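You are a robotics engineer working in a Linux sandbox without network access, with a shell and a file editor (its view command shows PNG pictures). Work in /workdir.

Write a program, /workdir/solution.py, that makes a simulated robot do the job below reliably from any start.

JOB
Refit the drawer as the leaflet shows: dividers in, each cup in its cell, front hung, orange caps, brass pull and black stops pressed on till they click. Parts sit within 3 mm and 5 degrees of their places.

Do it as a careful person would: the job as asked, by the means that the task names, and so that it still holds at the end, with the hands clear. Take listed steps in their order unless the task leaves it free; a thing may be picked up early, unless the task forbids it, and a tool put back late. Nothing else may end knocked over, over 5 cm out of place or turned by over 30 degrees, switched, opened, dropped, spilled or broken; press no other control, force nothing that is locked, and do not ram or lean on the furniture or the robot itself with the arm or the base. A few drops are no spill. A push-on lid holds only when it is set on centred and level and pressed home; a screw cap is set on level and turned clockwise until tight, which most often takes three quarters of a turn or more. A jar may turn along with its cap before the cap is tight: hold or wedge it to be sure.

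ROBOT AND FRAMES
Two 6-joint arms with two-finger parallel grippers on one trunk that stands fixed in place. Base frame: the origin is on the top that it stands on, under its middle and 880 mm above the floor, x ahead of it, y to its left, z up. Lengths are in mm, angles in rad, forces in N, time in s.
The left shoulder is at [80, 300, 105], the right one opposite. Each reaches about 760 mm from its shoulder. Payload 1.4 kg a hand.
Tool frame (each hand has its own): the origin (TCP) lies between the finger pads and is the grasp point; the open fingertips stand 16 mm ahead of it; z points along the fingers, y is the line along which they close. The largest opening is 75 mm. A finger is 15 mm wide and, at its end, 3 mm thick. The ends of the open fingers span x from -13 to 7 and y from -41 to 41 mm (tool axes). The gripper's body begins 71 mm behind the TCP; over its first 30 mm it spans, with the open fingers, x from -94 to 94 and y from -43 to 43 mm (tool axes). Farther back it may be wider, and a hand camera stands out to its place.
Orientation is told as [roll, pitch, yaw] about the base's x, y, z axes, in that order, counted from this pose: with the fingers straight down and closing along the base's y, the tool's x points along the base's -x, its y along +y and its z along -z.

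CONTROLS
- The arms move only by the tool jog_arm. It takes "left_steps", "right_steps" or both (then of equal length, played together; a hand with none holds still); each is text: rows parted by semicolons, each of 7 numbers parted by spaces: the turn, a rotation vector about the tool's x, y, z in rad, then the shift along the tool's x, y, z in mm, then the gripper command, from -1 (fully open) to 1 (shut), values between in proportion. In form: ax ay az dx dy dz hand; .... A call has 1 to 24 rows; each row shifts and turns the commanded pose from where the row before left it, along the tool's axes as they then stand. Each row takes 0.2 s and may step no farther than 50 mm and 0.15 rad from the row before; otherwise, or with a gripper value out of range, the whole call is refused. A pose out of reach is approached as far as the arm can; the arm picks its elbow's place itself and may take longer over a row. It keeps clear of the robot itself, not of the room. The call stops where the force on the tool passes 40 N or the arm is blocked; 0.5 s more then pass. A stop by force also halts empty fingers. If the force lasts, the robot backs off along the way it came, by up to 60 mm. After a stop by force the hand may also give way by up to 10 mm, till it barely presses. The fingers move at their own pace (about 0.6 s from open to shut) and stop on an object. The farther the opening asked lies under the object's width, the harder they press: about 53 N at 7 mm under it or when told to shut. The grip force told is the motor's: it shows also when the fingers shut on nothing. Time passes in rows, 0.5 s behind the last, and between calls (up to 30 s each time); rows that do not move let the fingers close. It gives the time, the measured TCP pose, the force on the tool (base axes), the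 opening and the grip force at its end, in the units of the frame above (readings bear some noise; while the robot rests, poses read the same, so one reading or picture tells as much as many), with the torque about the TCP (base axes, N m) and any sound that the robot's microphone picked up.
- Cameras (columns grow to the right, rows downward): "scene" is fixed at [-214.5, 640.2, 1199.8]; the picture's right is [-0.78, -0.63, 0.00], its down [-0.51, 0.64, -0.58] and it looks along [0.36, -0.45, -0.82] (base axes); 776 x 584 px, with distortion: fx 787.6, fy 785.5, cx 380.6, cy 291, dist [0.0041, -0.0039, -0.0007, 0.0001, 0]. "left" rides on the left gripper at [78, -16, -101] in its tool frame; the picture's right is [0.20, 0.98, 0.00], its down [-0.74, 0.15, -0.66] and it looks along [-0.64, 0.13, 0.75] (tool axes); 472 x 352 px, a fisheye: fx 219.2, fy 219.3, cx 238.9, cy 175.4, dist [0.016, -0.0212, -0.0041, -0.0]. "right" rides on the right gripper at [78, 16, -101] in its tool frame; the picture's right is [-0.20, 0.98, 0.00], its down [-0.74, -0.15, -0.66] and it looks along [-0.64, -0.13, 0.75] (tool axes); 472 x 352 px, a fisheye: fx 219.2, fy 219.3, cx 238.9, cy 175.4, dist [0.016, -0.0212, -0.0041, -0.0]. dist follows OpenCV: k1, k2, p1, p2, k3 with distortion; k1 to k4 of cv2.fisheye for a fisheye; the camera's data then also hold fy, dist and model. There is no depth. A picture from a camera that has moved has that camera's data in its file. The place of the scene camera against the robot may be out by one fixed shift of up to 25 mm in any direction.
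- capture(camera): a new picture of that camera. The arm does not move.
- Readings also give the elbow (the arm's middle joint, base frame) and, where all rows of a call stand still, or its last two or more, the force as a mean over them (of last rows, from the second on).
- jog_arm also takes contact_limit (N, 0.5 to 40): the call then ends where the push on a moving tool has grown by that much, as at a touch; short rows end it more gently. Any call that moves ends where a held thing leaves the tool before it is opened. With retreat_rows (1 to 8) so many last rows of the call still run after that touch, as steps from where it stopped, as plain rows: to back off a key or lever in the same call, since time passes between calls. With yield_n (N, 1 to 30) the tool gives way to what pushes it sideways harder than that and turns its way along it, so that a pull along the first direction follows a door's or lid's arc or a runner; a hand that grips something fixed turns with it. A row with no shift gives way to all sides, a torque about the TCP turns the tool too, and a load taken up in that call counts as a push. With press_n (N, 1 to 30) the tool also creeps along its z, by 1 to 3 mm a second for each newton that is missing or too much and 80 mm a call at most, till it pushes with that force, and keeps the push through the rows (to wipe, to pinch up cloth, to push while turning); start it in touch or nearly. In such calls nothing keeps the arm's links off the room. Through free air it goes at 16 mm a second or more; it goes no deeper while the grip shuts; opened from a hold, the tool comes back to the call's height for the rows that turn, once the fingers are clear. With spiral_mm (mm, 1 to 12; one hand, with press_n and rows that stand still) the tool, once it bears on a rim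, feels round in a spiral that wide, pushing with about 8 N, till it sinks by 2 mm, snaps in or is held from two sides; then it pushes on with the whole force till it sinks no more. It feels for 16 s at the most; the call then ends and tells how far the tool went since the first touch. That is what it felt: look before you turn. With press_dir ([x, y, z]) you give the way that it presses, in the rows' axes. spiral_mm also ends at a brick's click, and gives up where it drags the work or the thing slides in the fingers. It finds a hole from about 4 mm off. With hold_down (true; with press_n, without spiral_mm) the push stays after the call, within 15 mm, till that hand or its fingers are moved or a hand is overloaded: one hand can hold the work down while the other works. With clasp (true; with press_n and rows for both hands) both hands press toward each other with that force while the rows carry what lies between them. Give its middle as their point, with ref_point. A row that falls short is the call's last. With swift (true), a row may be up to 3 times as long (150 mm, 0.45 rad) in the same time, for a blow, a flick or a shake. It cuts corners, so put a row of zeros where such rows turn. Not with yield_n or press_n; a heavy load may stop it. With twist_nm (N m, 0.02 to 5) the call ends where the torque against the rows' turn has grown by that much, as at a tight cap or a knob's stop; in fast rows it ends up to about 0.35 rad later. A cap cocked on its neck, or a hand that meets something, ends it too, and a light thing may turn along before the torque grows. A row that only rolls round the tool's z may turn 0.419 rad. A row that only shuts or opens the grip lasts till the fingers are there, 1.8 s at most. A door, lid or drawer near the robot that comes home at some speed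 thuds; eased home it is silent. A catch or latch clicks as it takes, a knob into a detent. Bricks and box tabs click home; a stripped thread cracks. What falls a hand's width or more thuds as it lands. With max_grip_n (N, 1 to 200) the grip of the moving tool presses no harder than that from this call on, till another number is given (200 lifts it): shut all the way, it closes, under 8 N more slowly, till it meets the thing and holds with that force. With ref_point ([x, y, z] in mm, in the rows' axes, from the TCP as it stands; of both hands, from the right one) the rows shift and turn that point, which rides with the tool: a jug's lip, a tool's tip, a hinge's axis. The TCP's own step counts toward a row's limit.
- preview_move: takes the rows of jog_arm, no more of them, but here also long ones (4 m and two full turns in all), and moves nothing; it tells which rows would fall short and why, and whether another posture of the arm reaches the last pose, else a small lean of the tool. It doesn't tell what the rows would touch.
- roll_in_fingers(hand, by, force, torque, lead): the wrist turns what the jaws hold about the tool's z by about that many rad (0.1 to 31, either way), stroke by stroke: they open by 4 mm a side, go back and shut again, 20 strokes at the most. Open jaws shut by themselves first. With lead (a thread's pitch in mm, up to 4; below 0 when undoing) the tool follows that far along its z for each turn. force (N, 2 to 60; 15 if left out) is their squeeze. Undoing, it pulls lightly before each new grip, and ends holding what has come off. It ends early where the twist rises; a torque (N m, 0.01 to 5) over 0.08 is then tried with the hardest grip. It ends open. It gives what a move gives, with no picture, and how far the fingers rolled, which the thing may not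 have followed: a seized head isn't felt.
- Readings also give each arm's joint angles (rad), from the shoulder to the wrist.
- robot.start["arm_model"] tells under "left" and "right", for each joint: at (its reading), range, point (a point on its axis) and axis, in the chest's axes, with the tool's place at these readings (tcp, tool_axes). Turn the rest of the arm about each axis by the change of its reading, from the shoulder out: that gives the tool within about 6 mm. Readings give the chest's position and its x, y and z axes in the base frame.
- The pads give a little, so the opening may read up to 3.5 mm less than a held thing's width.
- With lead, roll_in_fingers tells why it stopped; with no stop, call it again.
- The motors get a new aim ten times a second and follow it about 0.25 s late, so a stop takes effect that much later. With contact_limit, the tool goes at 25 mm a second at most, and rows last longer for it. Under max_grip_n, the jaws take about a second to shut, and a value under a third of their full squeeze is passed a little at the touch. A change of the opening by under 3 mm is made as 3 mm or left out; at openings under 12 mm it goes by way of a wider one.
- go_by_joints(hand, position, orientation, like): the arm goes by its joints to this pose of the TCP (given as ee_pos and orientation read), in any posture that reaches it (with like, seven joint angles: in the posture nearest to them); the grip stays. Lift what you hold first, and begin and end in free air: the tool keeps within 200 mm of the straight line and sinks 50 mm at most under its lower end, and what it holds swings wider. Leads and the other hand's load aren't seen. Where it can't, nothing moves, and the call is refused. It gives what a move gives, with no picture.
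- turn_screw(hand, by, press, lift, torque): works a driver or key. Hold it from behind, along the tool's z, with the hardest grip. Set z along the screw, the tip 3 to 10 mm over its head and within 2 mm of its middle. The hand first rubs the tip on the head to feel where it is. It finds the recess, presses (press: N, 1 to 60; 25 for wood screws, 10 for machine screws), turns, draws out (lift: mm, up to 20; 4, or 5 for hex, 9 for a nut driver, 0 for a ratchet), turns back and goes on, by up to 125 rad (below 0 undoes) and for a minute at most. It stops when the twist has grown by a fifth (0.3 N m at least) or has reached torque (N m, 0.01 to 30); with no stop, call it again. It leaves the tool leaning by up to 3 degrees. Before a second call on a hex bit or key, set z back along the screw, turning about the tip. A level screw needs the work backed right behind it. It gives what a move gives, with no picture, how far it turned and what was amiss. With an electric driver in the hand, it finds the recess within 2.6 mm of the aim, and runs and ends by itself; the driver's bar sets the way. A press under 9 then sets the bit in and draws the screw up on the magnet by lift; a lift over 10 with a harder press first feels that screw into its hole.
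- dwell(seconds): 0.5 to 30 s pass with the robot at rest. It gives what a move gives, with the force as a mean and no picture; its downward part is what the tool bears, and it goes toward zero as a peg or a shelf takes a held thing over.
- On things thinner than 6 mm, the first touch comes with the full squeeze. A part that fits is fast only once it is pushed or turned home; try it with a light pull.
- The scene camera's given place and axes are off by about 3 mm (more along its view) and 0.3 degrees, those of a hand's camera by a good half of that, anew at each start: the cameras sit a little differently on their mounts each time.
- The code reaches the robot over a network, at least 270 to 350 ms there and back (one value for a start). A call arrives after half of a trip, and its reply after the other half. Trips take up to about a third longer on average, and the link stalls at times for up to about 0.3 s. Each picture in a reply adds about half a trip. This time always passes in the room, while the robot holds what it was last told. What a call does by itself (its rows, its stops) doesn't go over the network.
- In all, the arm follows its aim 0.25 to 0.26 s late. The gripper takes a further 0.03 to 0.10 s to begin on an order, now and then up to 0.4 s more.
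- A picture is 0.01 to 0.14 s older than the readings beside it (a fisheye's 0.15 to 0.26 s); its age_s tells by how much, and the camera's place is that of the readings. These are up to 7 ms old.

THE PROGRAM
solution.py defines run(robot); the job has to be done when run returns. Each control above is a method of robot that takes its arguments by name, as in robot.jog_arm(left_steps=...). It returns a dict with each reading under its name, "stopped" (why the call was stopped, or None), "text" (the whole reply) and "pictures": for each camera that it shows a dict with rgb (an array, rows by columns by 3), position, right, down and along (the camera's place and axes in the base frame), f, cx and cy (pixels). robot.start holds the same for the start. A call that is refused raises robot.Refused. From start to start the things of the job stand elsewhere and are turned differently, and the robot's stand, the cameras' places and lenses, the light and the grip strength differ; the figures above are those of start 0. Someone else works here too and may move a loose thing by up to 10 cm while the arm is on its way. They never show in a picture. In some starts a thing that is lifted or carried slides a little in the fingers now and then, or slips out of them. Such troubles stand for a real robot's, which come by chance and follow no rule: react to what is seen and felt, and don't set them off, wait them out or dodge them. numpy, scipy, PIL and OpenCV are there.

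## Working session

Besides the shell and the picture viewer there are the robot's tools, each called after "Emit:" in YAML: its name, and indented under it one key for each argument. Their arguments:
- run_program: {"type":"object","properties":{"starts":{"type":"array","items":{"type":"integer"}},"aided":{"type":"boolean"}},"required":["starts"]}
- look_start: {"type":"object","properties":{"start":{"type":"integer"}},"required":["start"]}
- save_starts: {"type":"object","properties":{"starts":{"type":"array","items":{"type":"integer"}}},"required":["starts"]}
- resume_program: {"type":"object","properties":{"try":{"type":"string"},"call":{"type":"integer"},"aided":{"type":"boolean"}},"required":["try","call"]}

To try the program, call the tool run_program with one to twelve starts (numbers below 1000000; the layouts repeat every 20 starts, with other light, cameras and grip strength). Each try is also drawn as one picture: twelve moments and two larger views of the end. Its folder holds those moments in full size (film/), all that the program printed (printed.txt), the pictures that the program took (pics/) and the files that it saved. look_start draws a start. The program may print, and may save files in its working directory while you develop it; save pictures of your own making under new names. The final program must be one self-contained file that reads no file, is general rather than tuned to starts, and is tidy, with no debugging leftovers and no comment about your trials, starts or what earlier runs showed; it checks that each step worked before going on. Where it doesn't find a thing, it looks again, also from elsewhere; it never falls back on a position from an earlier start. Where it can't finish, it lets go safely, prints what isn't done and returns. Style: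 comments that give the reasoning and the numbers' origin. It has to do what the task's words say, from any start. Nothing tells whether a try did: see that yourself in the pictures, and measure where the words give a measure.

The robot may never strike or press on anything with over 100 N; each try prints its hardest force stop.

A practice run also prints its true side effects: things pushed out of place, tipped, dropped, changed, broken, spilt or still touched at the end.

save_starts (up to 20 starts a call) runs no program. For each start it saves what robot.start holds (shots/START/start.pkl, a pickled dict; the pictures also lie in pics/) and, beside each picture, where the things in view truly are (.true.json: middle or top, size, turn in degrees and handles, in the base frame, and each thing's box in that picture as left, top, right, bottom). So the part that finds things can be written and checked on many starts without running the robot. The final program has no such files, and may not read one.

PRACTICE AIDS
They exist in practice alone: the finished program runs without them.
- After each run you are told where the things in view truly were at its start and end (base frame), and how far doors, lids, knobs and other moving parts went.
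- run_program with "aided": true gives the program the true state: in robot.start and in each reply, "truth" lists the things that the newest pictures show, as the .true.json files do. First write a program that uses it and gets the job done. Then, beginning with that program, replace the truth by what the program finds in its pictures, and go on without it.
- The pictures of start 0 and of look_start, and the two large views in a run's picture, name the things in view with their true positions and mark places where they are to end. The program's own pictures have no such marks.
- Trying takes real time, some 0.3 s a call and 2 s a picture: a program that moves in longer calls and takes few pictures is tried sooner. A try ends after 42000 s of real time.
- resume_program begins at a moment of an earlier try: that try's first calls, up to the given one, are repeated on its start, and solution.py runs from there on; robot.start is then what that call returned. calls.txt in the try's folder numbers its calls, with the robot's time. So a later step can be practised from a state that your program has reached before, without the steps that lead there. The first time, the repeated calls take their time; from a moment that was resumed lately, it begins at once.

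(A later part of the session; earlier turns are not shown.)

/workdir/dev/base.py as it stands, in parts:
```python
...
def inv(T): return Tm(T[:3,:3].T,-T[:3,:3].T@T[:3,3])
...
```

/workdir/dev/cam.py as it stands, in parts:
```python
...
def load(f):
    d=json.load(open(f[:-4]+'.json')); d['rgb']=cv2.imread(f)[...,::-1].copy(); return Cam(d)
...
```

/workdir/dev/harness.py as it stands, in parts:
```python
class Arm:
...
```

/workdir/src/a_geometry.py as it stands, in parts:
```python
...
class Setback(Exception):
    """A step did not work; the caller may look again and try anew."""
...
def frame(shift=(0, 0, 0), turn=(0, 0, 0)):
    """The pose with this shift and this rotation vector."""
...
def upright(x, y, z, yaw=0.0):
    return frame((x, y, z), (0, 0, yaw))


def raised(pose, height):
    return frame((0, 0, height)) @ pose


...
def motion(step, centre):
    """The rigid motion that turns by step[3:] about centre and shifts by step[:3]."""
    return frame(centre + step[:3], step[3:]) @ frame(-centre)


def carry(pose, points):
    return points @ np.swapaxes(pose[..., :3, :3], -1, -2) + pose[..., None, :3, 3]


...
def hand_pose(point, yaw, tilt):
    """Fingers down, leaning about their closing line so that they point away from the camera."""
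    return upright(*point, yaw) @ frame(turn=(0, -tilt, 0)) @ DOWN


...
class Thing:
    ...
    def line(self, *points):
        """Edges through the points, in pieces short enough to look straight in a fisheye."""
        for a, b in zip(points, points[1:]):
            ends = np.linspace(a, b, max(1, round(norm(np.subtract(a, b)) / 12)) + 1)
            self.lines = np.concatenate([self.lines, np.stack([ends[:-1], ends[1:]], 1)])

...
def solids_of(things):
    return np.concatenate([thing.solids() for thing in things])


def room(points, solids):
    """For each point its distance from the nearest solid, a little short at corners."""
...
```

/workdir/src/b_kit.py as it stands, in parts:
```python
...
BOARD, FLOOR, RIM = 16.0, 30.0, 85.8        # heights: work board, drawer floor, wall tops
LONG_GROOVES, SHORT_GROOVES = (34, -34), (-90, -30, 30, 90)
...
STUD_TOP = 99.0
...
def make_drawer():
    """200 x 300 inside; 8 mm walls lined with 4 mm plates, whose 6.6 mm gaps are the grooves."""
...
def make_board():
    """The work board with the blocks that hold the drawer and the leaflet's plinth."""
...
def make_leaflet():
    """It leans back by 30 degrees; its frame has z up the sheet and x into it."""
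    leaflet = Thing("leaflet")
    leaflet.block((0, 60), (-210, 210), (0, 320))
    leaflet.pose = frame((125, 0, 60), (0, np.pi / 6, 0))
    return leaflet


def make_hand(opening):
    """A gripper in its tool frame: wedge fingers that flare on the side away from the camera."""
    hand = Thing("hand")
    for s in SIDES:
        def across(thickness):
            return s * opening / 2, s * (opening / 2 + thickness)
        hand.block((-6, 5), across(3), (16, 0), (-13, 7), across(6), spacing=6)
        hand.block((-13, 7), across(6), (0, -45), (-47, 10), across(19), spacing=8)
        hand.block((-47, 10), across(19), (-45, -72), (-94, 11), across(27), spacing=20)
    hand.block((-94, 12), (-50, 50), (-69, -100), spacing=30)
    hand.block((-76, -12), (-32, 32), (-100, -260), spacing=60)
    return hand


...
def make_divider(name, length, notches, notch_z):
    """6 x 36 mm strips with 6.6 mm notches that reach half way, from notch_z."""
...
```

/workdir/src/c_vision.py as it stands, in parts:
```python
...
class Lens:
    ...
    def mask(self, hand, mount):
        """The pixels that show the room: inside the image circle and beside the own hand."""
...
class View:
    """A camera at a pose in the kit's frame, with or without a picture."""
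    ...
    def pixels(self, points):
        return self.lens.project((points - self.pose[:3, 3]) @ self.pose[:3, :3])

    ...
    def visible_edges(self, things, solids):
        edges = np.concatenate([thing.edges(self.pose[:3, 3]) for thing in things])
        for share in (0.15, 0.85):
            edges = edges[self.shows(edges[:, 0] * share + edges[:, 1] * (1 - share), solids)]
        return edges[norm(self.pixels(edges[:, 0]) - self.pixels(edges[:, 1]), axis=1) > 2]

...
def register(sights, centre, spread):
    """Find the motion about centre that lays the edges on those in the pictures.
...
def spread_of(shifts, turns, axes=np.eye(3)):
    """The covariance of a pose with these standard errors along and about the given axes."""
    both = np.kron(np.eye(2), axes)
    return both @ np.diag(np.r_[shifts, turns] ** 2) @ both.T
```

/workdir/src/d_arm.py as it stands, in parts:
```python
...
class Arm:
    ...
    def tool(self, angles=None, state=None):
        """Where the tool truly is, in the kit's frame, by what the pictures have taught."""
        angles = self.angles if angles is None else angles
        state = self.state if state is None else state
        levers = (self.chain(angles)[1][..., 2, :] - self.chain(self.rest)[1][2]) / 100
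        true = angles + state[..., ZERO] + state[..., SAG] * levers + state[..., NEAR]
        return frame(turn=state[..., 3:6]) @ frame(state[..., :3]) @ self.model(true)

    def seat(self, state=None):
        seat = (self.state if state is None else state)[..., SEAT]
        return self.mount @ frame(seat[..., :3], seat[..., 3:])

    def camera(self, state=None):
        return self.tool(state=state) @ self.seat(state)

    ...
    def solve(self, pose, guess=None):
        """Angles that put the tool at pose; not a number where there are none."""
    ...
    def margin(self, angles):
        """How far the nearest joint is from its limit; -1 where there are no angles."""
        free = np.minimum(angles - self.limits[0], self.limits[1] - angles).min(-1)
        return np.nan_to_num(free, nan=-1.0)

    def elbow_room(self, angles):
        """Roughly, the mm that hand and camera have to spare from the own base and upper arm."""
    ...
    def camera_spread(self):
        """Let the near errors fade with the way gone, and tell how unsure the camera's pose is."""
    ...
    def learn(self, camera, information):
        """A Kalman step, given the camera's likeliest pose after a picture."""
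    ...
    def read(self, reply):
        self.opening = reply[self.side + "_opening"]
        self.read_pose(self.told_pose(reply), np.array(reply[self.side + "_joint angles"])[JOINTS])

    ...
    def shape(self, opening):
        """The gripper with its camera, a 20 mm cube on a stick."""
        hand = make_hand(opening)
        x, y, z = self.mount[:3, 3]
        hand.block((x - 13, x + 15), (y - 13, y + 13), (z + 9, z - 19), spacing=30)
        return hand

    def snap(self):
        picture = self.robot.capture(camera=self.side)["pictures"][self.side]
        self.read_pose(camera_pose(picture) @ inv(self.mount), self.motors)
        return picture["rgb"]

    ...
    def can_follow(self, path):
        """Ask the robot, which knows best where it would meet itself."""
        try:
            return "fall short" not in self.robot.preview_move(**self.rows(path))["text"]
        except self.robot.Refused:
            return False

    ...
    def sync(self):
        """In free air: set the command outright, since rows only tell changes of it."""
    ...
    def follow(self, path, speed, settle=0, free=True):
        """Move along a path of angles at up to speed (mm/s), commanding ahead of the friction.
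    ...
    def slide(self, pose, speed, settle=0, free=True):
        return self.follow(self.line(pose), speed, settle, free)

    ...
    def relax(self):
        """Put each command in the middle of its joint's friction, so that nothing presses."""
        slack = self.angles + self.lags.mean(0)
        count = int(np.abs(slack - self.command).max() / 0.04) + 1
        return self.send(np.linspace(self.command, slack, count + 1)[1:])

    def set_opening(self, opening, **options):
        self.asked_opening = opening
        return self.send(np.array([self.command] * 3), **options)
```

```bash
cd /workdir; cat > src/e_bench.py <<'E'

# ---------------------------------------------------------------- looking and planning

LIMIT_MARGIN = 0.07     # rad kept from the joints' limits, for the commands that run ahead
TRANSIT_ROOM = 14       # mm kept from everything on fast moves
FAST, SLOW = 160, 14    # mm/s: through free air, and close to the work


class Bench:
    """What is known of the kit and both arms, and how to look and move among it."""

    def __init__(self, robot, parts):
        self.left, self.right = Arm(robot, "left"), Arm(robot, "right")
        self.fixed = [make_drawer(), make_board(), make_leaflet()]
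        self.parts = parts

    def other(self, arm):
        return self.right if arm is self.left else self.left

    def obstacles(self, arm, but=()):
        """The solids around an arm, not counting its own hand."""
        things = self.fixed + self.parts + [self.other(arm).hand]
        return solids_of([thing for thing in things if thing not in but])

    # -- pictures

    def look(self, arm):
        """Take a picture, and correct the arm's model by where the known things are in it."""
        rgb = arm.snap()
        spread = arm.camera_spread()
        view = View(arm.lens, arm.camera(), arm.mask, rgb)
        fit, pose, information = self.locate(arm, view, spread)
        if fit < GOOD_VIEW:
            # Try from other poses that the doubt allows; this is how the kit is first found.
            start, tries = view.pose, 60 if spread[0, 0] > 10 ** 2 else 6
            for step in RNG.multivariate_normal(np.zeros(6), spread, tries):
                view.pose = motion(step, start[:3, 3]) @ start
                fit, pose, information = max((fit, pose, information),
                                             self.locate(arm, view, spread), key=lambda f: f[0])
                if fit >= GOOD_VIEW:
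                    break
        view.located = fit >= FAIR_VIEW
        if view.located:
            arm.learn(pose, information)
        view.pose, view.arm = pose if view.located else arm.camera(), arm
        return view

    def locate(self, arm, view, spread):
        """The camera's pose that fits the picture best, searched near the view's present one."""
        landmarks = self.fixed + [part for part in self.parts if part.known]
        solids, pose = self.obstacles(arm), view.pose
        # One search reaches about 8 mm and 0.04 rad; after a long step, search again.
        scale = np.minimum(1, np.array([8, 8, 8, 0.04, 0.04, 0.04]) / np.sqrt(np.diag(spread)))
        spread = spread * np.outer(scale, scale)
        for _ in range(1 if scale.min() == 1 else 2):
            sights = [(view, view.visible_edges(landmarks, solids))]
            step, information, fit = register(sights, view.pose[:3, 3], spread)
            view.pose = inv(motion(step, view.pose[:3, 3])) @ view.pose
        view.pose, pose = pose, view.pose
        return fit, pose, information

    def measure(self, part, views, spread):
        """Fit a part's pose to the views; spread is the doubt about it. Gives how well it fits."""
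        sights = [(view, view.visible_edges([part], self.obstacles(view.arm))) for view in views]
        step, _, fit = register(sights, part.pose[:3, 3], spread)
        part.pose = motion(step, part.pose[:3, 3]) @ part.pose
        for arm in (self.left, self.right):
            if arm.load is part:
                arm.in_hand = inv(arm.hand.pose) @ part.pose
        return fit

    def viewpoints(self, arm, part, spread, views=()):
        """Postures from which an arm's camera adds most to the views of a part, best first."""
        count = 500
        centre = carry(part.pose, part.size[None] * (0, 0, 0.5))[0]
        tools = (frame(turn=RNG.uniform(-np.pi, np.pi, (count, 1)) * (0, 0, 1))
                 @ frame(turn=RNG.uniform(-0.8, 0.2, (count, 1)) * (0, 1, 0)) @ DOWN)
        # The part is to appear beside or below the fingers, 130 to 300 mm away.
        spots = RNG.uniform((-0.6, -0.6, 1), (0.6, 0.1, 1), (count, 3))
        spots *= RNG.uniform(130, 300, (count, 1)) / norm(spots, axis=1, keepdims=True)
        tools[:, :3, 3] = centre - carry(tools @ arm.seat(), spots[:, None])[:, 0]
        angles = arm.solve(tools)
        usable = np.flatnonzero(arm.margin(angles) > LIMIT_MARGIN)
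        usable = usable[arm.elbow_room(angles[usable]) > 10]
        skins = carry(tools[usable], arm.hand.skin)
        solids = self.obstacles(arm)
        usable = usable[(room(skins, solids).min(1) > TRANSIT_ROOM + 6)
                        & (room(skins, self.other(arm).hand.solids()).min(1) > 60)]

        def told(view):
            edges = view.visible_edges([part], self.obstacles(view.arm) if view in views else solids)
            slopes, _, weight = view.slopes(edges, part.pose[:3, 3])
            return slopes.T @ (slopes * weight[:, None])

        known, costs = inv(spread) + sum(told(view) for view in views), []
        for index in usable:
            doubt = np.diag(inv(known + told(View(arm.lens, tools[index] @ arm.seat(), arm.mask))))
            error = np.sqrt(doubt[:3].sum() + doubt[3:].sum() * (part.size.max() / 3) ** 2)
            costs.append(error * (1 + 0.15 * norm(angles[index] - arm.angles)))
        return angles[usable[np.argsort(costs)]]

    def view_of(self, arm, part, spread, views=()):
        """Go to a good viewpoint and look."""
        for angles in self.viewpoints(arm, part, spread, views)[:6]:
            path = self.route(arm, angles)
            if path is not None:
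                self.travel(arm, path)
                return self.look(arm)
        raise Setback("no way to look at the %s" % part.name)

    # -- routes

    def route(self, arm, goal):
        """A path of angles to goal that keeps hand and load clear, or None.

        It is the straight one, bent by two sine waves per joint, which a random search adapts.
        """
        skin = arm.hand.skin
        if arm.load:
            skin = np.vstack([skin, carry(arm.in_hand, arm.load.skin)])
        solids, start = self.obstacles(arm, but=[arm.load]), arm.angles
        span = norm(goal - start)
        shares = np.linspace(0, 1, int(np.clip(span / 0.08, 8, 23)))[:, None]
        waves = np.sin(np.pi * shares * (1, 2))
        straight = start + shares * (goal - start)
        low = np.minimum(arm.limits[0] + LIMIT_MARGIN, np.minimum(start, goal))
        high = np.maximum(arm.limits[1] - LIMIT_MARGIN, np.maximum(start, goal))

        def spare(paths):
            return np.stack([room(carry(arm.tool(paths), skin), solids).min(-1) - TRANSIT_ROOM,
                             arm.elbow_room(paths) / 2], -1)

        # Where an end is tight, the path may be as tight near that end.
        ends = np.minimum(spare(straight[[0, -1]]) - 1, 0)
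        fade = np.clip(1 - shares * span / 0.5, 0, 1)
        allowed = np.minimum(ends[0] * fade, ends[1] * fade[::-1])
        bends, scatter = np.zeros((1, 2, 6)), np.array([0.25, 0.2, 0.2, 0.25, 0.2, 0.45])
        for _ in range(9):
            paths = np.clip(straight + waves @ bends, low, high)
            short = np.maximum(allowed - spare(paths), 0)
            order = np.argsort(short.sum((1, 2)) + 8 * norm(bends, axis=(1, 2)))
            if short[order[0]].max() < 1:
                break
            best = bends[order[:4]]
            noise = RNG.normal(size=(32, 2, 6)) * scatter * [[1], [0.5]]
            bends, scatter = np.concatenate([best, best[RNG.integers(len(best), size=32)] + noise]), scatter * 0.8
        path, short = paths[order[0], 1:], short[order[0]]
        return path if short[:, 0].max() < TRANSIT_ROOM / 3 and arm.can_follow(path) else None

    def travel(self, arm, path):
        if path is None:
            raise Setback("the %s arm finds no clear way" % arm.side)
        if not arm.synced:
            arm.sync()
        arm.follow(path, FAST)

    def go(self, arm, angles):
        if norm(angles - arm.angles) > 0.03:
            self.travel(arm, self.route(arm, angles))


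GOOD_VIEW, FAIR_VIEW = 0.22, 0.15
E
cat > dev/offl.py <<'E'
# offline replay of the old exploration pictures through the new filter
import sys,pickle,time,glob
src=''.join(open(f).read() for f in sorted(glob.glob('src/[a-e]_*.py'))); exec(src)
np.set_printoptions(precision=2,suppress=True,linewidth=170)
class Fake:
    def capture(s,camera): return dict(pictures={camera:s.pic})
def overlay(b,view,things,sc=2):
    im=cv2.resize(view.rgb,None,fx=sc,fy=sc,interpolation=cv2.INTER_CUBIC)
    m=cv2.resize(view.mask.astype(np.uint8),None,fx=sc,fy=sc,interpolation=cv2.INTER_NEAREST); cs,_=cv2.findContours(m,cv2.RETR_LIST,cv2.CHAIN_APPROX_SIMPLE); cv2.drawContours(im,cs,-1,(255,0,255),1)
    for e in view.visible_edges(things,b.obstacles(view.arm)):
        for t in (.25,.75):
            u=(view.pixels(e[0]*t+e[1]*(1-t))+.5)*sc-.5; cv2.circle(im,tuple(np.round(u*16).astype(int)),12,(0,255,255),-1,cv2.LINE_AA,4)
    return im[::-1,::-1]
if __name__=='__main__':
  ims=[]
  for f,st,h,order in (('runs/005_start0',0,'left',[8]+list(range(33))),('runs/005_start1',1,'left',[7]+list(range(30))),('runs/006_start2',2,'right',[15]+list(range(32)))):
    r=Fake(); r.start=pickle.load(open('shots/%d/start.pkl'%st,'rb'))
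    parts=[]
    for x,y,l in [(33,408,306),(33,371,306)]+[(-12,y,206) for y in (334,297,260,223)]:
        p=make_divider('d',l,(-90,-30,30,90) if l>300 else (-34,34),36 if l>300 else 0); p.pose=upright(x,y,16); p.known=True; parts.append(p)
    b=Bench(r,parts); a=getattr(b,h); b.other(a).hand.pose=frame((0,0,-900))
    pics=[e for e in pickle.load(open(f+'/log.pkl','rb')) if e['k']=='pic']
    for i in order:
        e=pics[i]; a.read(e['r']); r.pic=e['pic']; t=time.time(); fits=[]
        loc=b.locate
        def spy(*A):
            o=loc(*A); fits.append(o[0]); return o
        b.locate=spy; c0=a.camera(); sp=a.spread.copy(); v=b.look(a); b.locate=loc; v.rgb=e['pic']['rgb']
        print(i,np.array(fits[:8]),len(fits),'innov',gap(c0,v.pose)*[1,1,1,1e3,1e3,1e3],'t %.2f'%(time.time()-t))
        if (st,i) in ((0,30),(0,31),(0,8),(0,4),(2,3),(2,17)): ims.append(overlay(b,v,b.fixed+parts,1.4))
    print(a.state[:3],a.state[3:18]*1e3,a.state[18:21],a.state[21:24]*1e3)
  cv2.imwrite('v/a.png',np.vstack([np.hstack(ims[:3]),np.hstack(ims[3:6])])[...,::-1])
E
python3 dev/offl.py
```

```text
8 [0.56] 1 innov [  3.21  -1.91  -1.01   7.83 -10.66 -19.24] t 0.07
0 [0.61] 1 innov [ -1.88   3.55   2.28 -15.46  -2.22   8.57] t 0.14
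1 [0.63] 1 innov [ 0.39 -1.38 -0.64 -0.28 -2.86 -0.93] t 0.05
2 [0.6] 1 innov [ 0.84 -0.21 -1.07 -2.57 -7.78 -6.15] t 0.05
3 [0.6] 1 innov [ 0.06 -0.17  0.24  3.09 -4.25 -3.12] t 0.05
4 [0.62] 1 innov [ 2.8   0.06  0.88  1.63 -1.87 -7.19] t 0.06
5 [0.61] 1 innov [ 0.1   0.84  0.34 -3.03  2.11  1.51] t 0.05
6 [0.6] 1 innov [ 0.77 -0.19 -0.29 -2.89  0.64 -1.61] t 0.07
7 [0.55] 1 innov [ 0.27 -0.35  0.1  -0.8  -2.51 -3.93] t 0.03
8 [0.56] 1 innov [-0.46 -0.38 -0.46  0.34  0.51  3.35] t 0.03
9 [0.62] 1 innov [-0.86  0.31  0.06  4.3   0.05  4.92] t 0.03
10 [0.62] 1 innov [ 0.38 -0.41 -0.37 -0.85 -4.13  1.91] t 0.03
11 [0.61] 1 innov [-0.68 -0.29  0.05  2.01 -0.07  3.08] t 0.03
12 [0.54] 1 innov [-0.62 -0.22 -0.21 -1.42 -4.87  4.14] t 0.03
13 [0.52] 1 innov [ 1.52  0.05 -0.53 -3.43 -1.46 -1.17] t 0.03
14 [0.55] 1 innov [-0.43 -1.39 -0.09 -0.15 -5.7   7.75] t 0.06
15 [0.63] 1 innov [-0.77  0.51  0.52 -1.26  4.18 -2.87] t 0.06
16 [0.61] 1 innov [ 1.11 -1.52 -0.22  1.41 -3.3   7.03] t 0.07
17 [0.62] 1 innov [-0.1   0.28  0.14  1.9   0.07  0.15] t 0.06
18 [0.63] 1 innov [ 0.17  0.42 -0.26 -0.29 -1.4  -3.94] t 0.07
19 [0.65] 1 innov [ 0.18  0.2   0.33  1.15 -0.2  -0.59] t 0.06
20 [0.67] 1 innov [-0.1   0.47 -0.05  2.57  2.32 -1.38] t 0.05
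21 [0.63] 1 innov [ 0.15 -1.11 -0.26 -2.53 -4.08  2.14] t 0.04
22 [0.58] 1 innov [ 0.42 -0.84 -0.67  4.24 -3.34  8.74] t 0.04
23 [0.62] 1 innov [ 1.43  0.81 -0.62 -1.75  1.78 -1.27] t 0.03
24 [0.65] 1 innov [-0.01 -0.96 -0.01 -5.72 -3.16 -4.23] t 0.04
25 [0.66] 1 innov [ 1.02  0.24  0.01 -2.45  0.48 -2.77] t 0.02
26 [0.61] 1 innov [-0.85 -0.14  1.09  1.73  4.15  6.56] t 0.04
27 [0.62] 1 innov [ 1.25 -0.9   0.54 -0.51 -5.38  8.67] t 0.04
28 [0.59] 1 innov [ 1.28 -0.06 -0.05 -0.56 -1.49  7.07] t 0.04
29 [0.61] 1 innov [-0.2   0.81  0.67 -0.71 -0.49 -7.26] t 0.05
30 [0.61] 1 innov [ 0.06 -0.08  0.24 -0.32 -1.12 -2.15] t 0.06
31 [0.61] 1 innov [ 0.04  0.02  0.16 -0.13 -0.17 -0.39] t 0.05
32 [0.61] 1 innov [ 0.11 -0.06  0.12 -0.27 -0.76 -1.1 ] t 0.05
[-295.82    0.48    2.69] [  4.14 -21.89   0.71  -1.6   18.31   3.48 -10.01  -7.09 -22.49   0.    -1.23   2.84 -10.13  -8.58   0.09] [ 0.44  1.12 -1.03] [2.5  1.01 0.72]
7 [0.54] 1 innov [-13.9   -1.86  -5.27 -54.49 -58.99  51.79] t 0.07
0 [0.65] 1 innov [ 7.39 -4.03  1.26  4.11 -0.81  5.48] t 0.06
1 [0.67] 1 innov [-0.39 -1.81  0.15  1.41 -5.43  0.69] t 0.05
2 [0.63] 1 innov [ 0.97  0.61 -1.76 -1.71 -6.01 -4.46] t 0.05
3 [0.61] 1 innov [-0.5   0.29  0.21  0.75 -0.67 -5.16] t 0.04
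4 [0.59] 1 innov [ 2.54 -1.18  1.3   0.62  3.99 -7.36] t 0.05
5 [0.67] 1 innov [ 0.38  1.4  -0.35  3.19  1.45  5.48] t 0.05
6 [0.6] 1 innov [ 1.13 -0.17 -0.24 -2.92  2.98 -5.32] t 0.06
7 [0.53] 1 innov [ 0.6   0.34 -0.28 -2.35 -0.6  -3.25] t 0.03
8 [0.55] 1 innov [-0.7  -0.11  0.01  0.53  2.45  1.7 ] t 0.03
9 [0.6] 1 innov [-1.   -0.25  0.32  8.26 -0.28  3.11] t 0.02
10 [0.56] 1 innov [ 0.77 -0.93 -0.47 -3.4  -3.57  0.92] t 0.02
11 [0.6] 1 innov [-1.35  0.21  0.46  5.86  2.32  1.49] t 0.02
12 [0.57] 1 innov [-0.7  -0.03 -0.63  1.15 -3.48  3.5 ] t 0.03
13 [0.59] 1 innov [ 0.45  0.55 -0.11 -3.4   1.03 -2.54] t 0.03
14 [0.62] 1 innov [ 0.86  0.33  0.43 -2.   -0.25  3.96] t 0.06
15 [0.69] 1 innov [-0.15  0.79  0.85 -7.26  5.1  -0.93] t 0.05
16 [0.68] 1 innov [-0.3  -0.39 -0.69  5.06 -0.98  5.66] t 0.06
17 [0.69] 1 innov [ 0.06  0.87 -0.09  1.12 -0.46 -1.83] t 0.05
18 [0.7] 1 innov [-0.38 -0.09 -0.83  0.76 -2.18 -1.16] t 0.06
19 [0.71] 1 innov [-0.32  1.1   0.02  0.88  4.3  -1.39] t 0.05
20 [0.72] 1 innov [ 0.08  1.41 -0.43  0.55 -0.62 -2.17] t 0.05
21 [0.66] 1 innov [ 0.51 -0.65 -0.55 -0.39 -5.07  2.95] t 0.04
22 [0.61] 1 innov [ 0.24 -0.59 -0.82  2.33 -1.9   3.12] t 0.04
23 [0.62] 1 innov [ 0.94  1.39  1.15 -6.15 -0.06 -3.57] t 0.03
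24 [0.71] 1 innov [-0.32 -0.82  0.   -5.14 -2.98 -4.43] t 0.03
25 [0.64] 1 innov [ 0.52  0.36  0.29 -0.48  1.07 -4.33] t 0.02
26 [0.59] 1 innov [-0.36  0.69  0.6   0.96  4.99  4.88] t 0.04
27 [0.66] 1 innov [ 1.07 -0.73 -0.02 -0.43 -2.56  7.9 ] t 0.04
28 [0.63] 1 innov [ 0.94 -0.13  0.22 -1.33 -0.79  6.09] t 0.04
29 [0.65] 1 innov [-0.68  1.78 -0.02  2.67  3.68 -9.44] t 0.06
[-309.35    3.85    0.98] [  1.88 -12.12   8.58   3.71   6.95  -2.08 -67.67  -9.8   47.35   0.    -2.65   3.03 -10.47 -12.49   0.12] [-0.11  0.1  -2.52] [-2.65  0.28  0.12]
15 [0.53] 1 innov [ -2.72   0.91   1.59  10.32  -0.52 -31.4 ] t 0.03
0 [0.5] 1 innov [  5.58  -0.9    0.39   9.26 -11.46  -7.97] t 0.02
1 [0.46] 1 innov [ -2.39   0.65  -0.1    1.37 -11.97   0.11] t 0.02
2 [0.49] 1 innov [-0.06  0.81 -1.95  1.08 -8.79 -2.39] t 0.02
3 [0.42] 1 innov [ 0.63 -0.29 -0.87  0.11 -1.66  2.95] t 0.02
4 [0.35] 1 innov [ 0.68 -0.66  0.3  -2.31 -2.73  7.47] t 0.01
5 [0.47] 1 innov [ 0.02  0.15  0.54  2.24  1.68 -6.13] t 0.02
6 [0.45] 1 innov [ 1.45 -0.78 -0.87 -1.18 -2.68 -4.65] t 0.02
7 [0.16 0.16 0.16 0.16 0.13 0.12 0.12] 7 innov [-0.77 -0.2   0.3  -1.86  1.33  3.3 ] t 0.06
8 [0.16 0.16 0.15 0.14 0.17 0.14 0.2 ] 7 innov [ -2.64  -2.12   2.15  -9.85 -14.6   -0.12] t 0.06
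9 [0.2  0.21 0.19 0.18 0.21 0.2  0.21] 7 innov [ 0.51 -0.7  -1.83  8.77 13.52 -6.94] t 0.06
10 [0.42] 1 innov [ -1.64  -2.53   0.73 -15.51   3.47  15.48] t 0.02
11 [0.58] 1 innov [-0.09 -0.16  0.01 -0.59 -1.19  0.37] t 0.01
12 [0.35] 1 innov [ 0.27 -0.85  0.5  -7.85 -3.18  5.16] t 0.02
13 [0.41] 1 innov [ 1.64  0.57 -1.11  5.19 -7.73  5.26] t 0.02
14 [0.47] 1 innov [-1.91  2.56 -0.18 14.91  6.24 -9.6 ] t 0.02
15 [0.52] 1 innov [ 0.24 -0.91  0.57 -6.49  1.1   1.93] t 0.02
16 [0.52] 1 innov [-1.21 -0.38  0.19 -2.39  2.67 -3.6 ] t 0.03
17 [0.47] 1 innov [-2.17  0.31  0.3  -8.71 -0.77 -1.07] t 0.03
18 [0.46] 1 innov [ -3.93  -0.32  -0.55 -10.13 -17.69  -2.49] t 0.03
19 [0.46] 1 innov [ 1.51 -0.82 -0.39 11.85 -7.16  1.17] t 0.03
20 [0.49] 1 innov [ 0.42  0.71 -0.67 -3.53 -8.41 -6.08] t 0.04
21 [0.4] 1 innov [ 0.16 -0.59  0.58  3.02  2.45  3.55] t 0.03
22 [0.53] 1 innov [-1.58  0.35  0.18 -4.49  3.5  -1.82] t 0.05
23 [0.48] 1 innov [ 0.32 -0.15 -0.83  2.17 -8.67  5.11] t 0.03
24 [0.52] 1 innov [-0.13 -0.64  0.47  3.48  1.67  4.69] t 0.03
25 [0.48] 1 innov [-0.44  0.63 -0.05 -1.84 -0.13 -1.93] t 0.03
26 [0.51] 1 innov [-0.02  0.75 -0.17  5.73 -5.41  1.6 ] t 0.02
27 [0.49] 1 innov [-0.13 -0.53  0.05 -7.95  5.55 -1.6 ] t 0.03
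28 [0.5] 1 innov [-0.12 -0.44  0.52  6.86 -3.99  5.1 ] t 0.02
29 [0.5] 1 innov [-0.02 -0.08 -0.08  0.76  0.4   1.69] t 0.02
30 [0.5] 1 innov [-0.12 -0.21  0.01  0.45  0.57  1.37] t 0.02
31 [0.51] 1 innov [-0.03  0.02 -0.05  0.63  0.17  0.26] t 0.02
[-300.07   -8.1     1.4 ] [-12.77 -10.84 -13.84  -0.19  13.59 -10.95 -22.72 -19.26  25.1    0.     1.09  -2.61  -9.19   1.06   0.05] [ 0.38  0.36 -1.23] [6.27 2.04 1.56]
```

View /workdir/v/a.png

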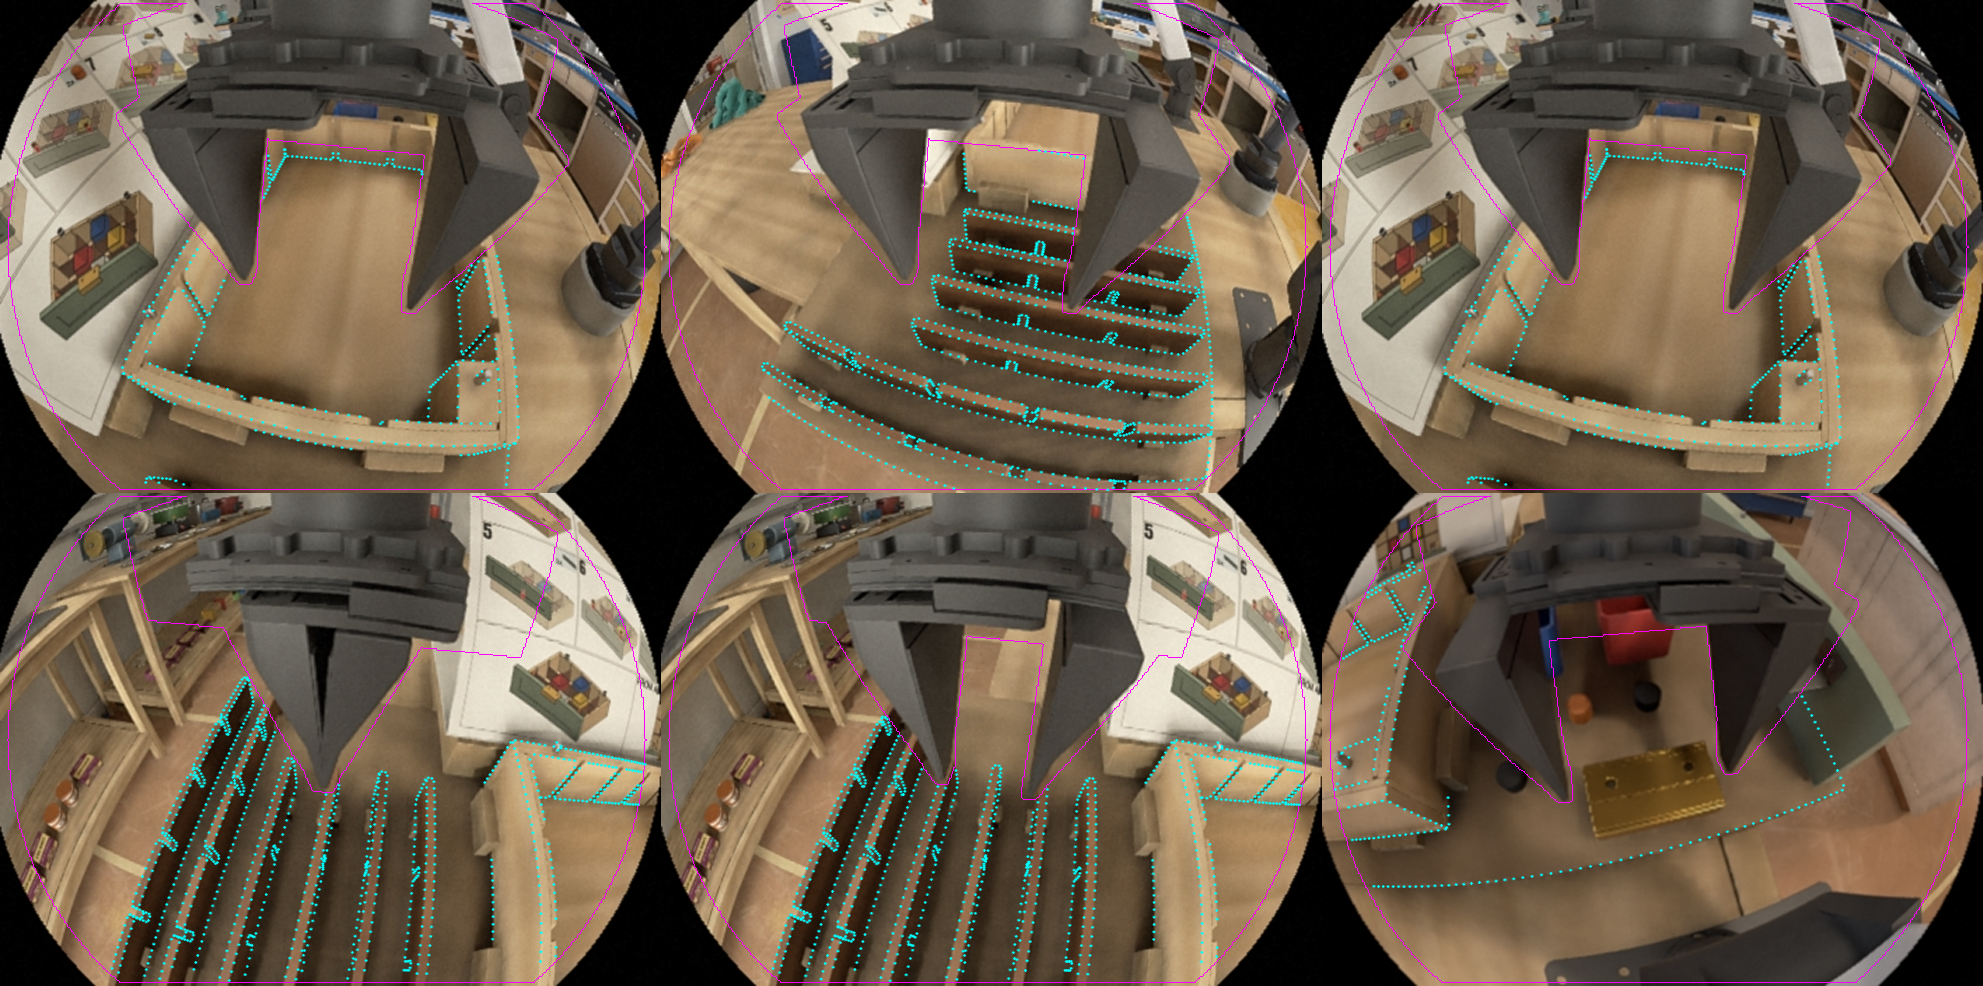

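```bash
cd /workdir; ls runs/006_start2/pics | head -8; head -12 runs/006_start2/calls.txt; df -h . | tail -1
sed -i 's/    hand.block((-94, 12), (-50, 50), (-69, -100), spacing=30)/    hand.block((-94, 3), (-46, 46), (-72, -100), spacing=30)/' src/b_kit.py
cat > src/f_skills.py <<'E'

# ---------------------------------------------------------------- handling

TIPS = 16               # mm that the fingertips stand ahead of the tool's origin
HAND_MARKS = np.array([(x, y, 0) for x in (-25, 25) for y in (-25, 25)], float)


def resting_doubt(part, shift=3.0):
    """A part that stands on something can hardly tilt or change its height."""
    return spread_of((shift, shift, 0.4), (0.004, 0.004, 2 * shift / part.size.max()))


def held_doubt(arm, scale=1.0):
    """A held part can slide and turn only in the plane of the pads."""
    return spread_of(np.array([2.0, 0.8, 2.0]) * scale, np.array([0.008, 0.03, 0.006]) * scale,
                     arm.hand.pose[:3, :3])


def offset(part, pose):
    """How far the part's marks are from where pose would put them."""
    return carry(part.pose, part.marks) - carry(pose, part.marks)


class Fitter(Bench):

    def strain(self, arm, tools, height, opening, but):
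        """A cost of working at these tool poses and as far above; endless where it can't be done."""
        low, high = arm.solve(tools), arm.solve(raised(tools, height))
        margin = np.minimum(arm.margin(low), arm.margin(high))
        usable = margin > LIMIT_MARGIN
        low, high, cost = low[usable], high[usable], np.full(len(tools), np.inf)
        if usable.any():
            clear = room(carry(tools[usable], arm.shape(opening).skin), self.obstacles(arm, but)).min(-1)
            tight = np.maximum(10 - np.minimum(arm.elbow_room(low), arm.elbow_room(high)), 0)
            cost[usable] = np.where(clear > 0.3, 0.02 / (margin[usable] - 0.05) + tight / 30
                                    + 1.5 / np.maximum(clear, 0.3), np.inf)
        return cost

    def choose_grip(self, arm, part, goal, height):
        """The grip that serves both to pick the part and to place it, and the goal's best turn."""
        but, options = [part, self.other(arm).hand], []
        goals = np.array([goal @ upright(0, 0, 0, turn) for turn in part.turns])
        for width in {width for _, width, _ in part.grips}:
            grips = np.array([grip for grip, w, _ in part.grips if w == width])
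            tilts = np.array([tilt for _, w, tilt in part.grips if w == width])
            picks = self.strain(arm, part.pose @ grips, height - part.pose[2, 3], min(width + 20, 75), but)
            for grip, cost in zip(grips, picks + np.abs(tilts)):
                if np.isfinite(cost):
                    places = self.strain(arm, goals @ grip, height - goal[2, 3], width + 8, but)
                    options.append((cost + places.min(), grip, width, goals[places.argmin()]))
        for cost, grip, width, goal in sorted(options, key=lambda option: option[0])[:12]:
            tool = part.pose @ grip
            lifted = raised(tool, height - part.pose[2, 3])
            if np.isfinite(cost) and arm.can_follow(arm.solve(np.array([lifted, tool]))):
                return grip, width, goal
        raise Setback("no grip on the %s can be reached" % part.name)

    def pick(self, arm, part, grip, width, height):
        """Grip the part and lift its underside to height."""
        reach_in = part.size[2] - grip[2, 3] + TIPS     # how far the tips go below its top
        arm.set_opening(min(width + 20, 75), max_grip_n=200)
        self.go(arm, arm.solve(raised(part.pose @ grip, reach_in + 24)))
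        arm.slide(raised(part.pose @ grip, reach_in + 10), 30, settle=2)
        part.known = False
        fit = self.measure(part, [self.look(arm)], resting_doubt(part, 1.5))
        if fit < 0.2:
            raise Setback("the %s is not where it was" % part.name)
        tool = part.pose @ grip
        arm.aim(raised(tool, reach_in + 5), HAND_MARKS, 1.0)
        arm.slide(tool, 22, settle=2)
        arm.aim(tool, HAND_MARKS, 1.0)
        arm.relax()
        arm.set_opening(0, max_grip_n=part.squeeze)
        if not width - 4.5 < arm.opening < width + 2:
            raise Setback("the fingers missed the %s" % part.name)
        # The pads have centred and squared it; only an offset in their plane is left.
        away = gap(np.eye(4), inv(tool) @ arm.tool()) * (1, 0, 1, 0, 1, 0)
        arm.load, arm.in_hand = part, inv(grip @ frame(away[:3], away[3:]))
        arm.slide(raised(tool, 16), 25, free=False)
        arm.slide(raised(tool, height - (tool @ arm.in_hand)[2, 3]), 70)

    def watch(self, arm, helper):
        """Measure the held part with both cameras."""
        views = [self.look(arm), self.look(helper)]
        fit = self.measure(arm.load, views, held_doubt(arm))
        return fit

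    def align(self, arm, pose, tolerance):
        """Hold the part at pose, to within tolerance sideways."""
        part, helper = arm.load, self.other(arm)
        arm.slide(pose @ inv(arm.in_hand), 25, settle=2)
        for _ in range(4):
            arm.aim(pose @ inv(arm.in_hand), carry(arm.in_hand, part.marks), 0.6 * tolerance)
            self.watch(arm, helper)
            if norm(offset(part, pose) * (1, 1, 0.3), axis=1).max() < tolerance:
                return

    def sink(self, arm, goal, entry):
        """Lower the held part to its goal in short steps. Gives False where it is held up.

        The arm is so soft that 3 mm of lag mean about 4 N, so nothing is forced.
        """
        part = arm.load
        height = part.pose[2, 3] - goal[2, 3]
        while height > 0:
            height = max(min(height, entry) - (7 if height > entry - 7 else 14), -1)
            arm.slide(raised(goal, height) @ inv(arm.in_hand), SLOW, free=False)
            if offset(part, raised(goal, height))[:, 2].max() > 4:
                return False
        return True

    def release(self, arm, width, height):
        """Let go without pressing, and lift the fingertips to height."""
        arm.relax()
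        arm.load = None
        arm.set_opening(min(width + 9, 75), max_grip_n=200)
        tool = arm.tool()
        arm.slide(raised(tool, 25), 30)
        arm.slide(raised(tool, max(height + TIPS - tool[2, 3], 26)), 80)

    def insert(self, arm, part, goal, entry, height):
        """Take a part to its goal. It meets its guides entry mm above that; it travels at height."""
        helper = self.other(arm)
        grip, width, goal = self.choose_grip(arm, part, goal, height)
        self.go(helper, helper.home)
        self.pick(arm, part, grip, width, height)
        self.go(arm, arm.solve(raised(goal, height - goal[2, 3]) @ inv(arm.in_hand)))
        view = self.look(arm)
        self.measure(part, [view], held_doubt(arm))
        self.view_of(helper, part, held_doubt(arm), [view])
        for _ in range(4):
            self.align(arm, raised(goal, entry + 5), 0.5)
            if self.sink(arm, goal, entry):
                break
            arm.slide(raised(goal, entry + 12) @ inv(arm.in_hand), 25, free=False)
        else:
            raise Setback("the %s does not go in" % part.name)
        self.release(arm, width, height)
        self.measure(part, [self.look(arm), self.look(helper)], spread_of([1.5] * 3, [0.01] * 3))
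        part.known = True

E
cat > src/g_job.py <<'E'

# ---------------------------------------------------------------- the job

TRAVEL = STUD_TOP + 14      # height of a carried part's underside


class Job(Fitter):

    def __init__(self, robot):
        self.longs = [make_divider("long divider", 306, SHORT_GROOVES, 36) for _ in LONG_GROOVES]
        self.shorts = [make_divider("short divider", 206, LONG_GROOVES, 0) for _ in SHORT_GROOVES]
        for part, y in zip(self.longs, (371, 408)):
            part.pose = upright(33, y, BOARD)
        for part, y in zip(self.shorts, (223, 260, 297, 334)):
            part.pose = upright(-12, y, BOARD)
        super().__init__(robot, self.longs + self.shorts)

    def survey(self):
        for arm, s in ((self.left, 1), (self.right, -1)):
            arm.sync()
            for k, (point, yaw, tilt) in enumerate((((0, 190, 165), -1.4, 0.1), ((-20, 70, 150), -0.3, 0.15),
                                     ((0, 290, 140), 0.9, 0), ((-10, 300, 150), -1.2, 0.0))):
                angles = arm.solve(hand_pose(np.multiply(point, (1, s, 1)), s * yaw, tilt))
                if k == 0:
                    arm.follow(arm.line(raised(arm.tool(), 20)), 60)
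                    arm.follow([angles], FAST)
                else:
                    self.go(arm, angles)
                view = self.look(arm)
                if k == 0:
                    self.left.home = self.left.solve(hand_pose((0, 300, 160), 0, 0.1))
                    self.right.home = self.right.solve(hand_pose((0, -300, 165), 0, 0.1))
                if arm is self.left and k == 3:
                    for part in self.parts:
                        part.known = self.measure(part, [view], resting_doubt(part)) > 0.3

    def steps(self):
        yield self.survey
        for part, x in zip(self.longs, LONG_GROOVES):
            yield lambda: self.insert(self.left, part, upright(x, 0, FLOOR, np.pi / 2), RIM - FLOOR, TRAVEL)
        for part, y in zip(self.shorts, SHORT_GROOVES):
            yield lambda: self.insert(self.left, part, upright(0, y, FLOOR), RIM - FLOOR, TRAVEL)


def run(robot):
    job = Job(robot)
    for step in job.steps():
        step()
E
cat > dev/wrap.py <<'E'


# ======================================================== development only
import pickle, time, traceback, functools, base64, zlib
np.set_printoptions(precision=2, suppress=True, linewidth=200)
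LOG = []; DEV = dict(n=0, clock=0.0, job=None, depth=0)
def say(*a): print('[%d %.0fs]' % (DEV['n'], DEV['clock']) + ' ' * DEV['depth'], *a)
class Spy:
    def __init__(s, robot): s.r = robot; s.start = robot.start; s.Refused = robot.Refused
    def __getattr__(s, name):
        f = getattr(s.r, name)
        def g(**kw):
            DEV['n'] += 1
            try: r = f(**kw)
            except s.r.Refused as e: say('REFUSED', name, e); raise
            DEV['clock'] = r.get('clock', DEV['clock'])
            extra = [l for l in r['text'].split('\n') if not l.startswith(('clock', 'left_', 'right_', 'chest', 'left joints', 'right joints', 'truth', 'every row'))]
            if name != 'capture' and (extra or r.get('stopped')): say('  <%s>' % name, r.get('stopped'), ' | '.join(extra)[:400])
            if name == 'capture':
                DEV['pic'] = r['pictures'][kw['camera']]; DEV['truth'] = r.get('truth')
            LOG.append(dict(k=name, n=DEV['n'], kw={k: v for k, v in kw.items() if 'steps' not in k}, side=[k for k in kw if 'steps' in k], r={k: v for k, v in r.items() if k not in ('pictures', 'text')}))
            return r
        return g
def snapshot(job):
    return dict(parts=[(p.pose.copy(), p.known) for p in job.parts], hands=[(a.hand.pose.copy(), a.hand_opening) for a in (job.left, job.right)])
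def hook(cls, name, after=None, before=None):
    if not hasattr(cls, name): return
    f = getattr(cls, name)
    @functools.wraps(f)
    def g(self, *a, **k):
        pre = before(self, *a, **k) if before else None
        DEV['depth'] += 1
        try: out = f(self, *a, **k)
        finally: DEV['depth'] -= 1
        if after: after(self, out, pre, *a, **k)
        return out
    setattr(cls, name, g)
MM = np.array([1, 1, 1, 1e3, 1e3, 1e3])
def showp(T): return '%s %s' % (np.round(T[:3, 3] + (297, 0, 0), 1), np.round(np.degrees(Rotation.from_matrix(T[:3, :3]).as_euler('xyz')), 1))
def a_locate(s, out, pre, *a): DEV.setdefault('fits', []).append(round(out[0], 2)); DEV['info'] = out[2]
def a_look(s, view, pre, arm):
    say('look', arm.side[0], DEV['fits'][:3], len(DEV['fits']), 'innov', gap(pre, view.pose) * MM); DEV['fits'] = []
    view.n = DEV['n']
    LOG.append(dict(k='look', n=DEV['n'], side=arm.side, pose=view.pose.copy(), info=DEV['info'], located=view.located, angles=arm.angles, motors=arm.motors, command=arm.command, state=arm.state.copy(), load=arm.load and arm.load.name, world=snapshot(s),
                    pic={k: v for k, v in DEV['pic'].items() if k != 'rgb'}, png=cv2.imencode('.jpg', DEV['pic']['rgb'], [1, 97, cv2.IMWRITE_JPEG_SAMPLING_FACTOR, cv2.IMWRITE_JPEG_SAMPLING_FACTOR_444])[1]))
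def a_measure(s, fit, pre, part, views, spread):
    say('measure', part.name, len(views), 'fit %.2f' % fit, 'moved', gap(pre, part.pose) * MM, 'at', showp(part.pose))
    LOG.append(dict(k='measure', n=DEV['n'], part=s.parts.index(part), before=pre, after=part.pose.copy(), spread=spread, views=[v.n for v in views], fit=fit, world=snapshot(s)))
def a_follow(s, out, pre, path, speed, settle=0, free=True):
    LOG.append(dict(k='follow', n=DEV['n'], side=s.side, q0=pre[0], c0=pre[1], aim=np.array(path[-1]), q1=s.angles, m1=s.motors, c1=s.command, speed=speed, settle=settle, free=free, load=s.load and s.load.name))
    if VERBOSE or not free: say('follow', s.side[0], speed, 'dq', (path[-1] - pre[0]) * 1e3, 'err', (s.angles - path[-1]) * 1e3, 'xyz', gap(s.tool(path[-1]), s.tool())[:3], 'z %.1f' % (s.load or s.hand).pose[2, 3])
def a_aim(s, out, pre, pose, marks, tol): say('aim', s.side[0], DEV['n'] - pre[0], 'calls, from %.2f to' % pre[1], '%.2f' % norm((carry(pose, marks) - carry(s.tool(), marks)) * (1, 1, .3), axis=1).max(), 'tol', tol)
hook(Bench, 'locate', a_locate); hook(Bench, 'look', a_look, lambda s, arm: arm.camera())
hook(Bench, 'measure', a_measure, lambda s, part, *a: part.pose.copy())
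hook(Arm, 'follow', a_follow, lambda s, *a, **k: (s.angles, s.command))
hook(Arm, 'aim', a_aim, lambda s, pose, marks, tol: (DEV['n'], norm((carry(pose, marks) - carry(s.tool(), marks)) * (1, 1, .3), axis=1).max()))
hook(Arm, 'set_opening', lambda s, o, p, w, **k: say('opening', s.side[0], w, '->', s.opening))
hook(Bench, 'route', lambda s, o, p, arm, goal: say('route', arm.side[0], 'to', showp(arm.tool(goal) @ DOWN), 'ok' if o is not None else 'NONE'))
hook(Fitter, 'choose_grip', lambda s, o, p, arm, part, *a: say('grip', part.name, 'pick', showp(part.pose @ o[0] @ DOWN), 'w', o[1], 'place', showp(o[2] @ o[0] @ DOWN)))
hook(Fitter, 'sink', lambda s, o, p, arm, goal, *a, **k: say('SINK', o, 'offset', offset(arm.load, goal).mean(0), offset(arm.load, goal)[:, 2]))
for _n in ('insert', 'pick', 'align', 'release', 'press', 'find', 'set_down'): hook(Fitter, _n, None, (lambda n: lambda s, *a, **k: say(n.upper(), *[x.name for x in a if isinstance(x, Part)]))(_n))
ARM_KEYS = ('state', 'spread', 'motors', 'play', 'lags', 'command', 'synced', 'asked_opening', 'seen_at', 'home', 'mount', 'rest', 'points', 'axes', 'screws', 'rest_tool', 'limits')
def save_state(job): return dict(arms=[{k: getattr(a, k) for k in ARM_KEYS} for a in (job.left, job.right)], parts={(p.name, i): (p.pose, p.known) for i, p in enumerate(job.parts)}, n=DEV['n'])
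def load_state(job, st):
    for a, d in zip((job.left, job.right), st['arms']):
        a.__dict__.update(d); a.hand_opening = None; a.read(job.left.robot.start)
    for i, p in enumerate(job.parts):
        if (p.name, i) in st['parts']: p.pose, p.known = st['parts'][p.name, i]
    DEV['n'] = st['n']
def run(robot):
    t0 = time.time(); states = {}
    try:
        job = DEV['job'] = Job(Spy(robot)); LOG.append(dict(k='start', n=0, r=robot.start))
        if RESUME: load_state(job, pickle.loads(zlib.decompress(base64.b64decode(RESUME))))
        for i, step in enumerate(job.steps()):
            if i not in STEPS: continue
            states[i] = pickle.dumps(save_state(job)); say('=== STEP', i, 'real %.0f' % (time.time() - t0)); step()
            states[i + 1] = pickle.dumps(save_state(job))
    except Exception:
        print(traceback.format_exc())
    say('END real %.0f' % (time.time() - t0))
    pickle.dump(dict(log=LOG, states=states), open('log.pkl', 'wb'))
E
cat > mk.py <<'E'
# mk.py final | mk.py dev STEPS [resume_run step] [-v]
import sys,glob,pickle,zlib,base64
a=[x for x in sys.argv[1:] if x!='-v']
src=''.join(open(f).read() for f in sorted(glob.glob('src/*.py')))
if a[0]=='dev':
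    res=''
    if len(a)>2:
        st=pickle.load(open(glob.glob('runs/%s*/log.pkl'%a[2])[0],'rb'))['states'][int(a[3])]; print('resume at call',pickle.loads(st)['n']); res=base64.b64encode(zlib.compress(st)).decode()
    src+=open('dev/wrap.py').read()+'\nSTEPS=%s\nVERBOSE=%s\nRESUME=%r\n'%(a[1],'-v' in sys.argv,res)
compile(src,'s','exec'); open('solution.py','w').write(src)
E
python3 mk.py dev 'range(3)' -v
```

```text
000_left.json
000_left.png
000_right.json
000_right.png
000_scene.json
000_scene.png
002_right.json
002_right.png
1 1.5 s jog_arm
2 1.8 s capture
3 3.6 s jog_arm
4 3.9 s capture
5 5.5 s jog_arm
6 5.8 s capture
7 7.6 s jog_arm
8 7.9 s capture
9 11.3 s jog_arm
10 11.6 s capture
11 15.0 s jog_arm
12 15.3 s capture
/dev/vda        252G  1.9G   80G   3% /
```

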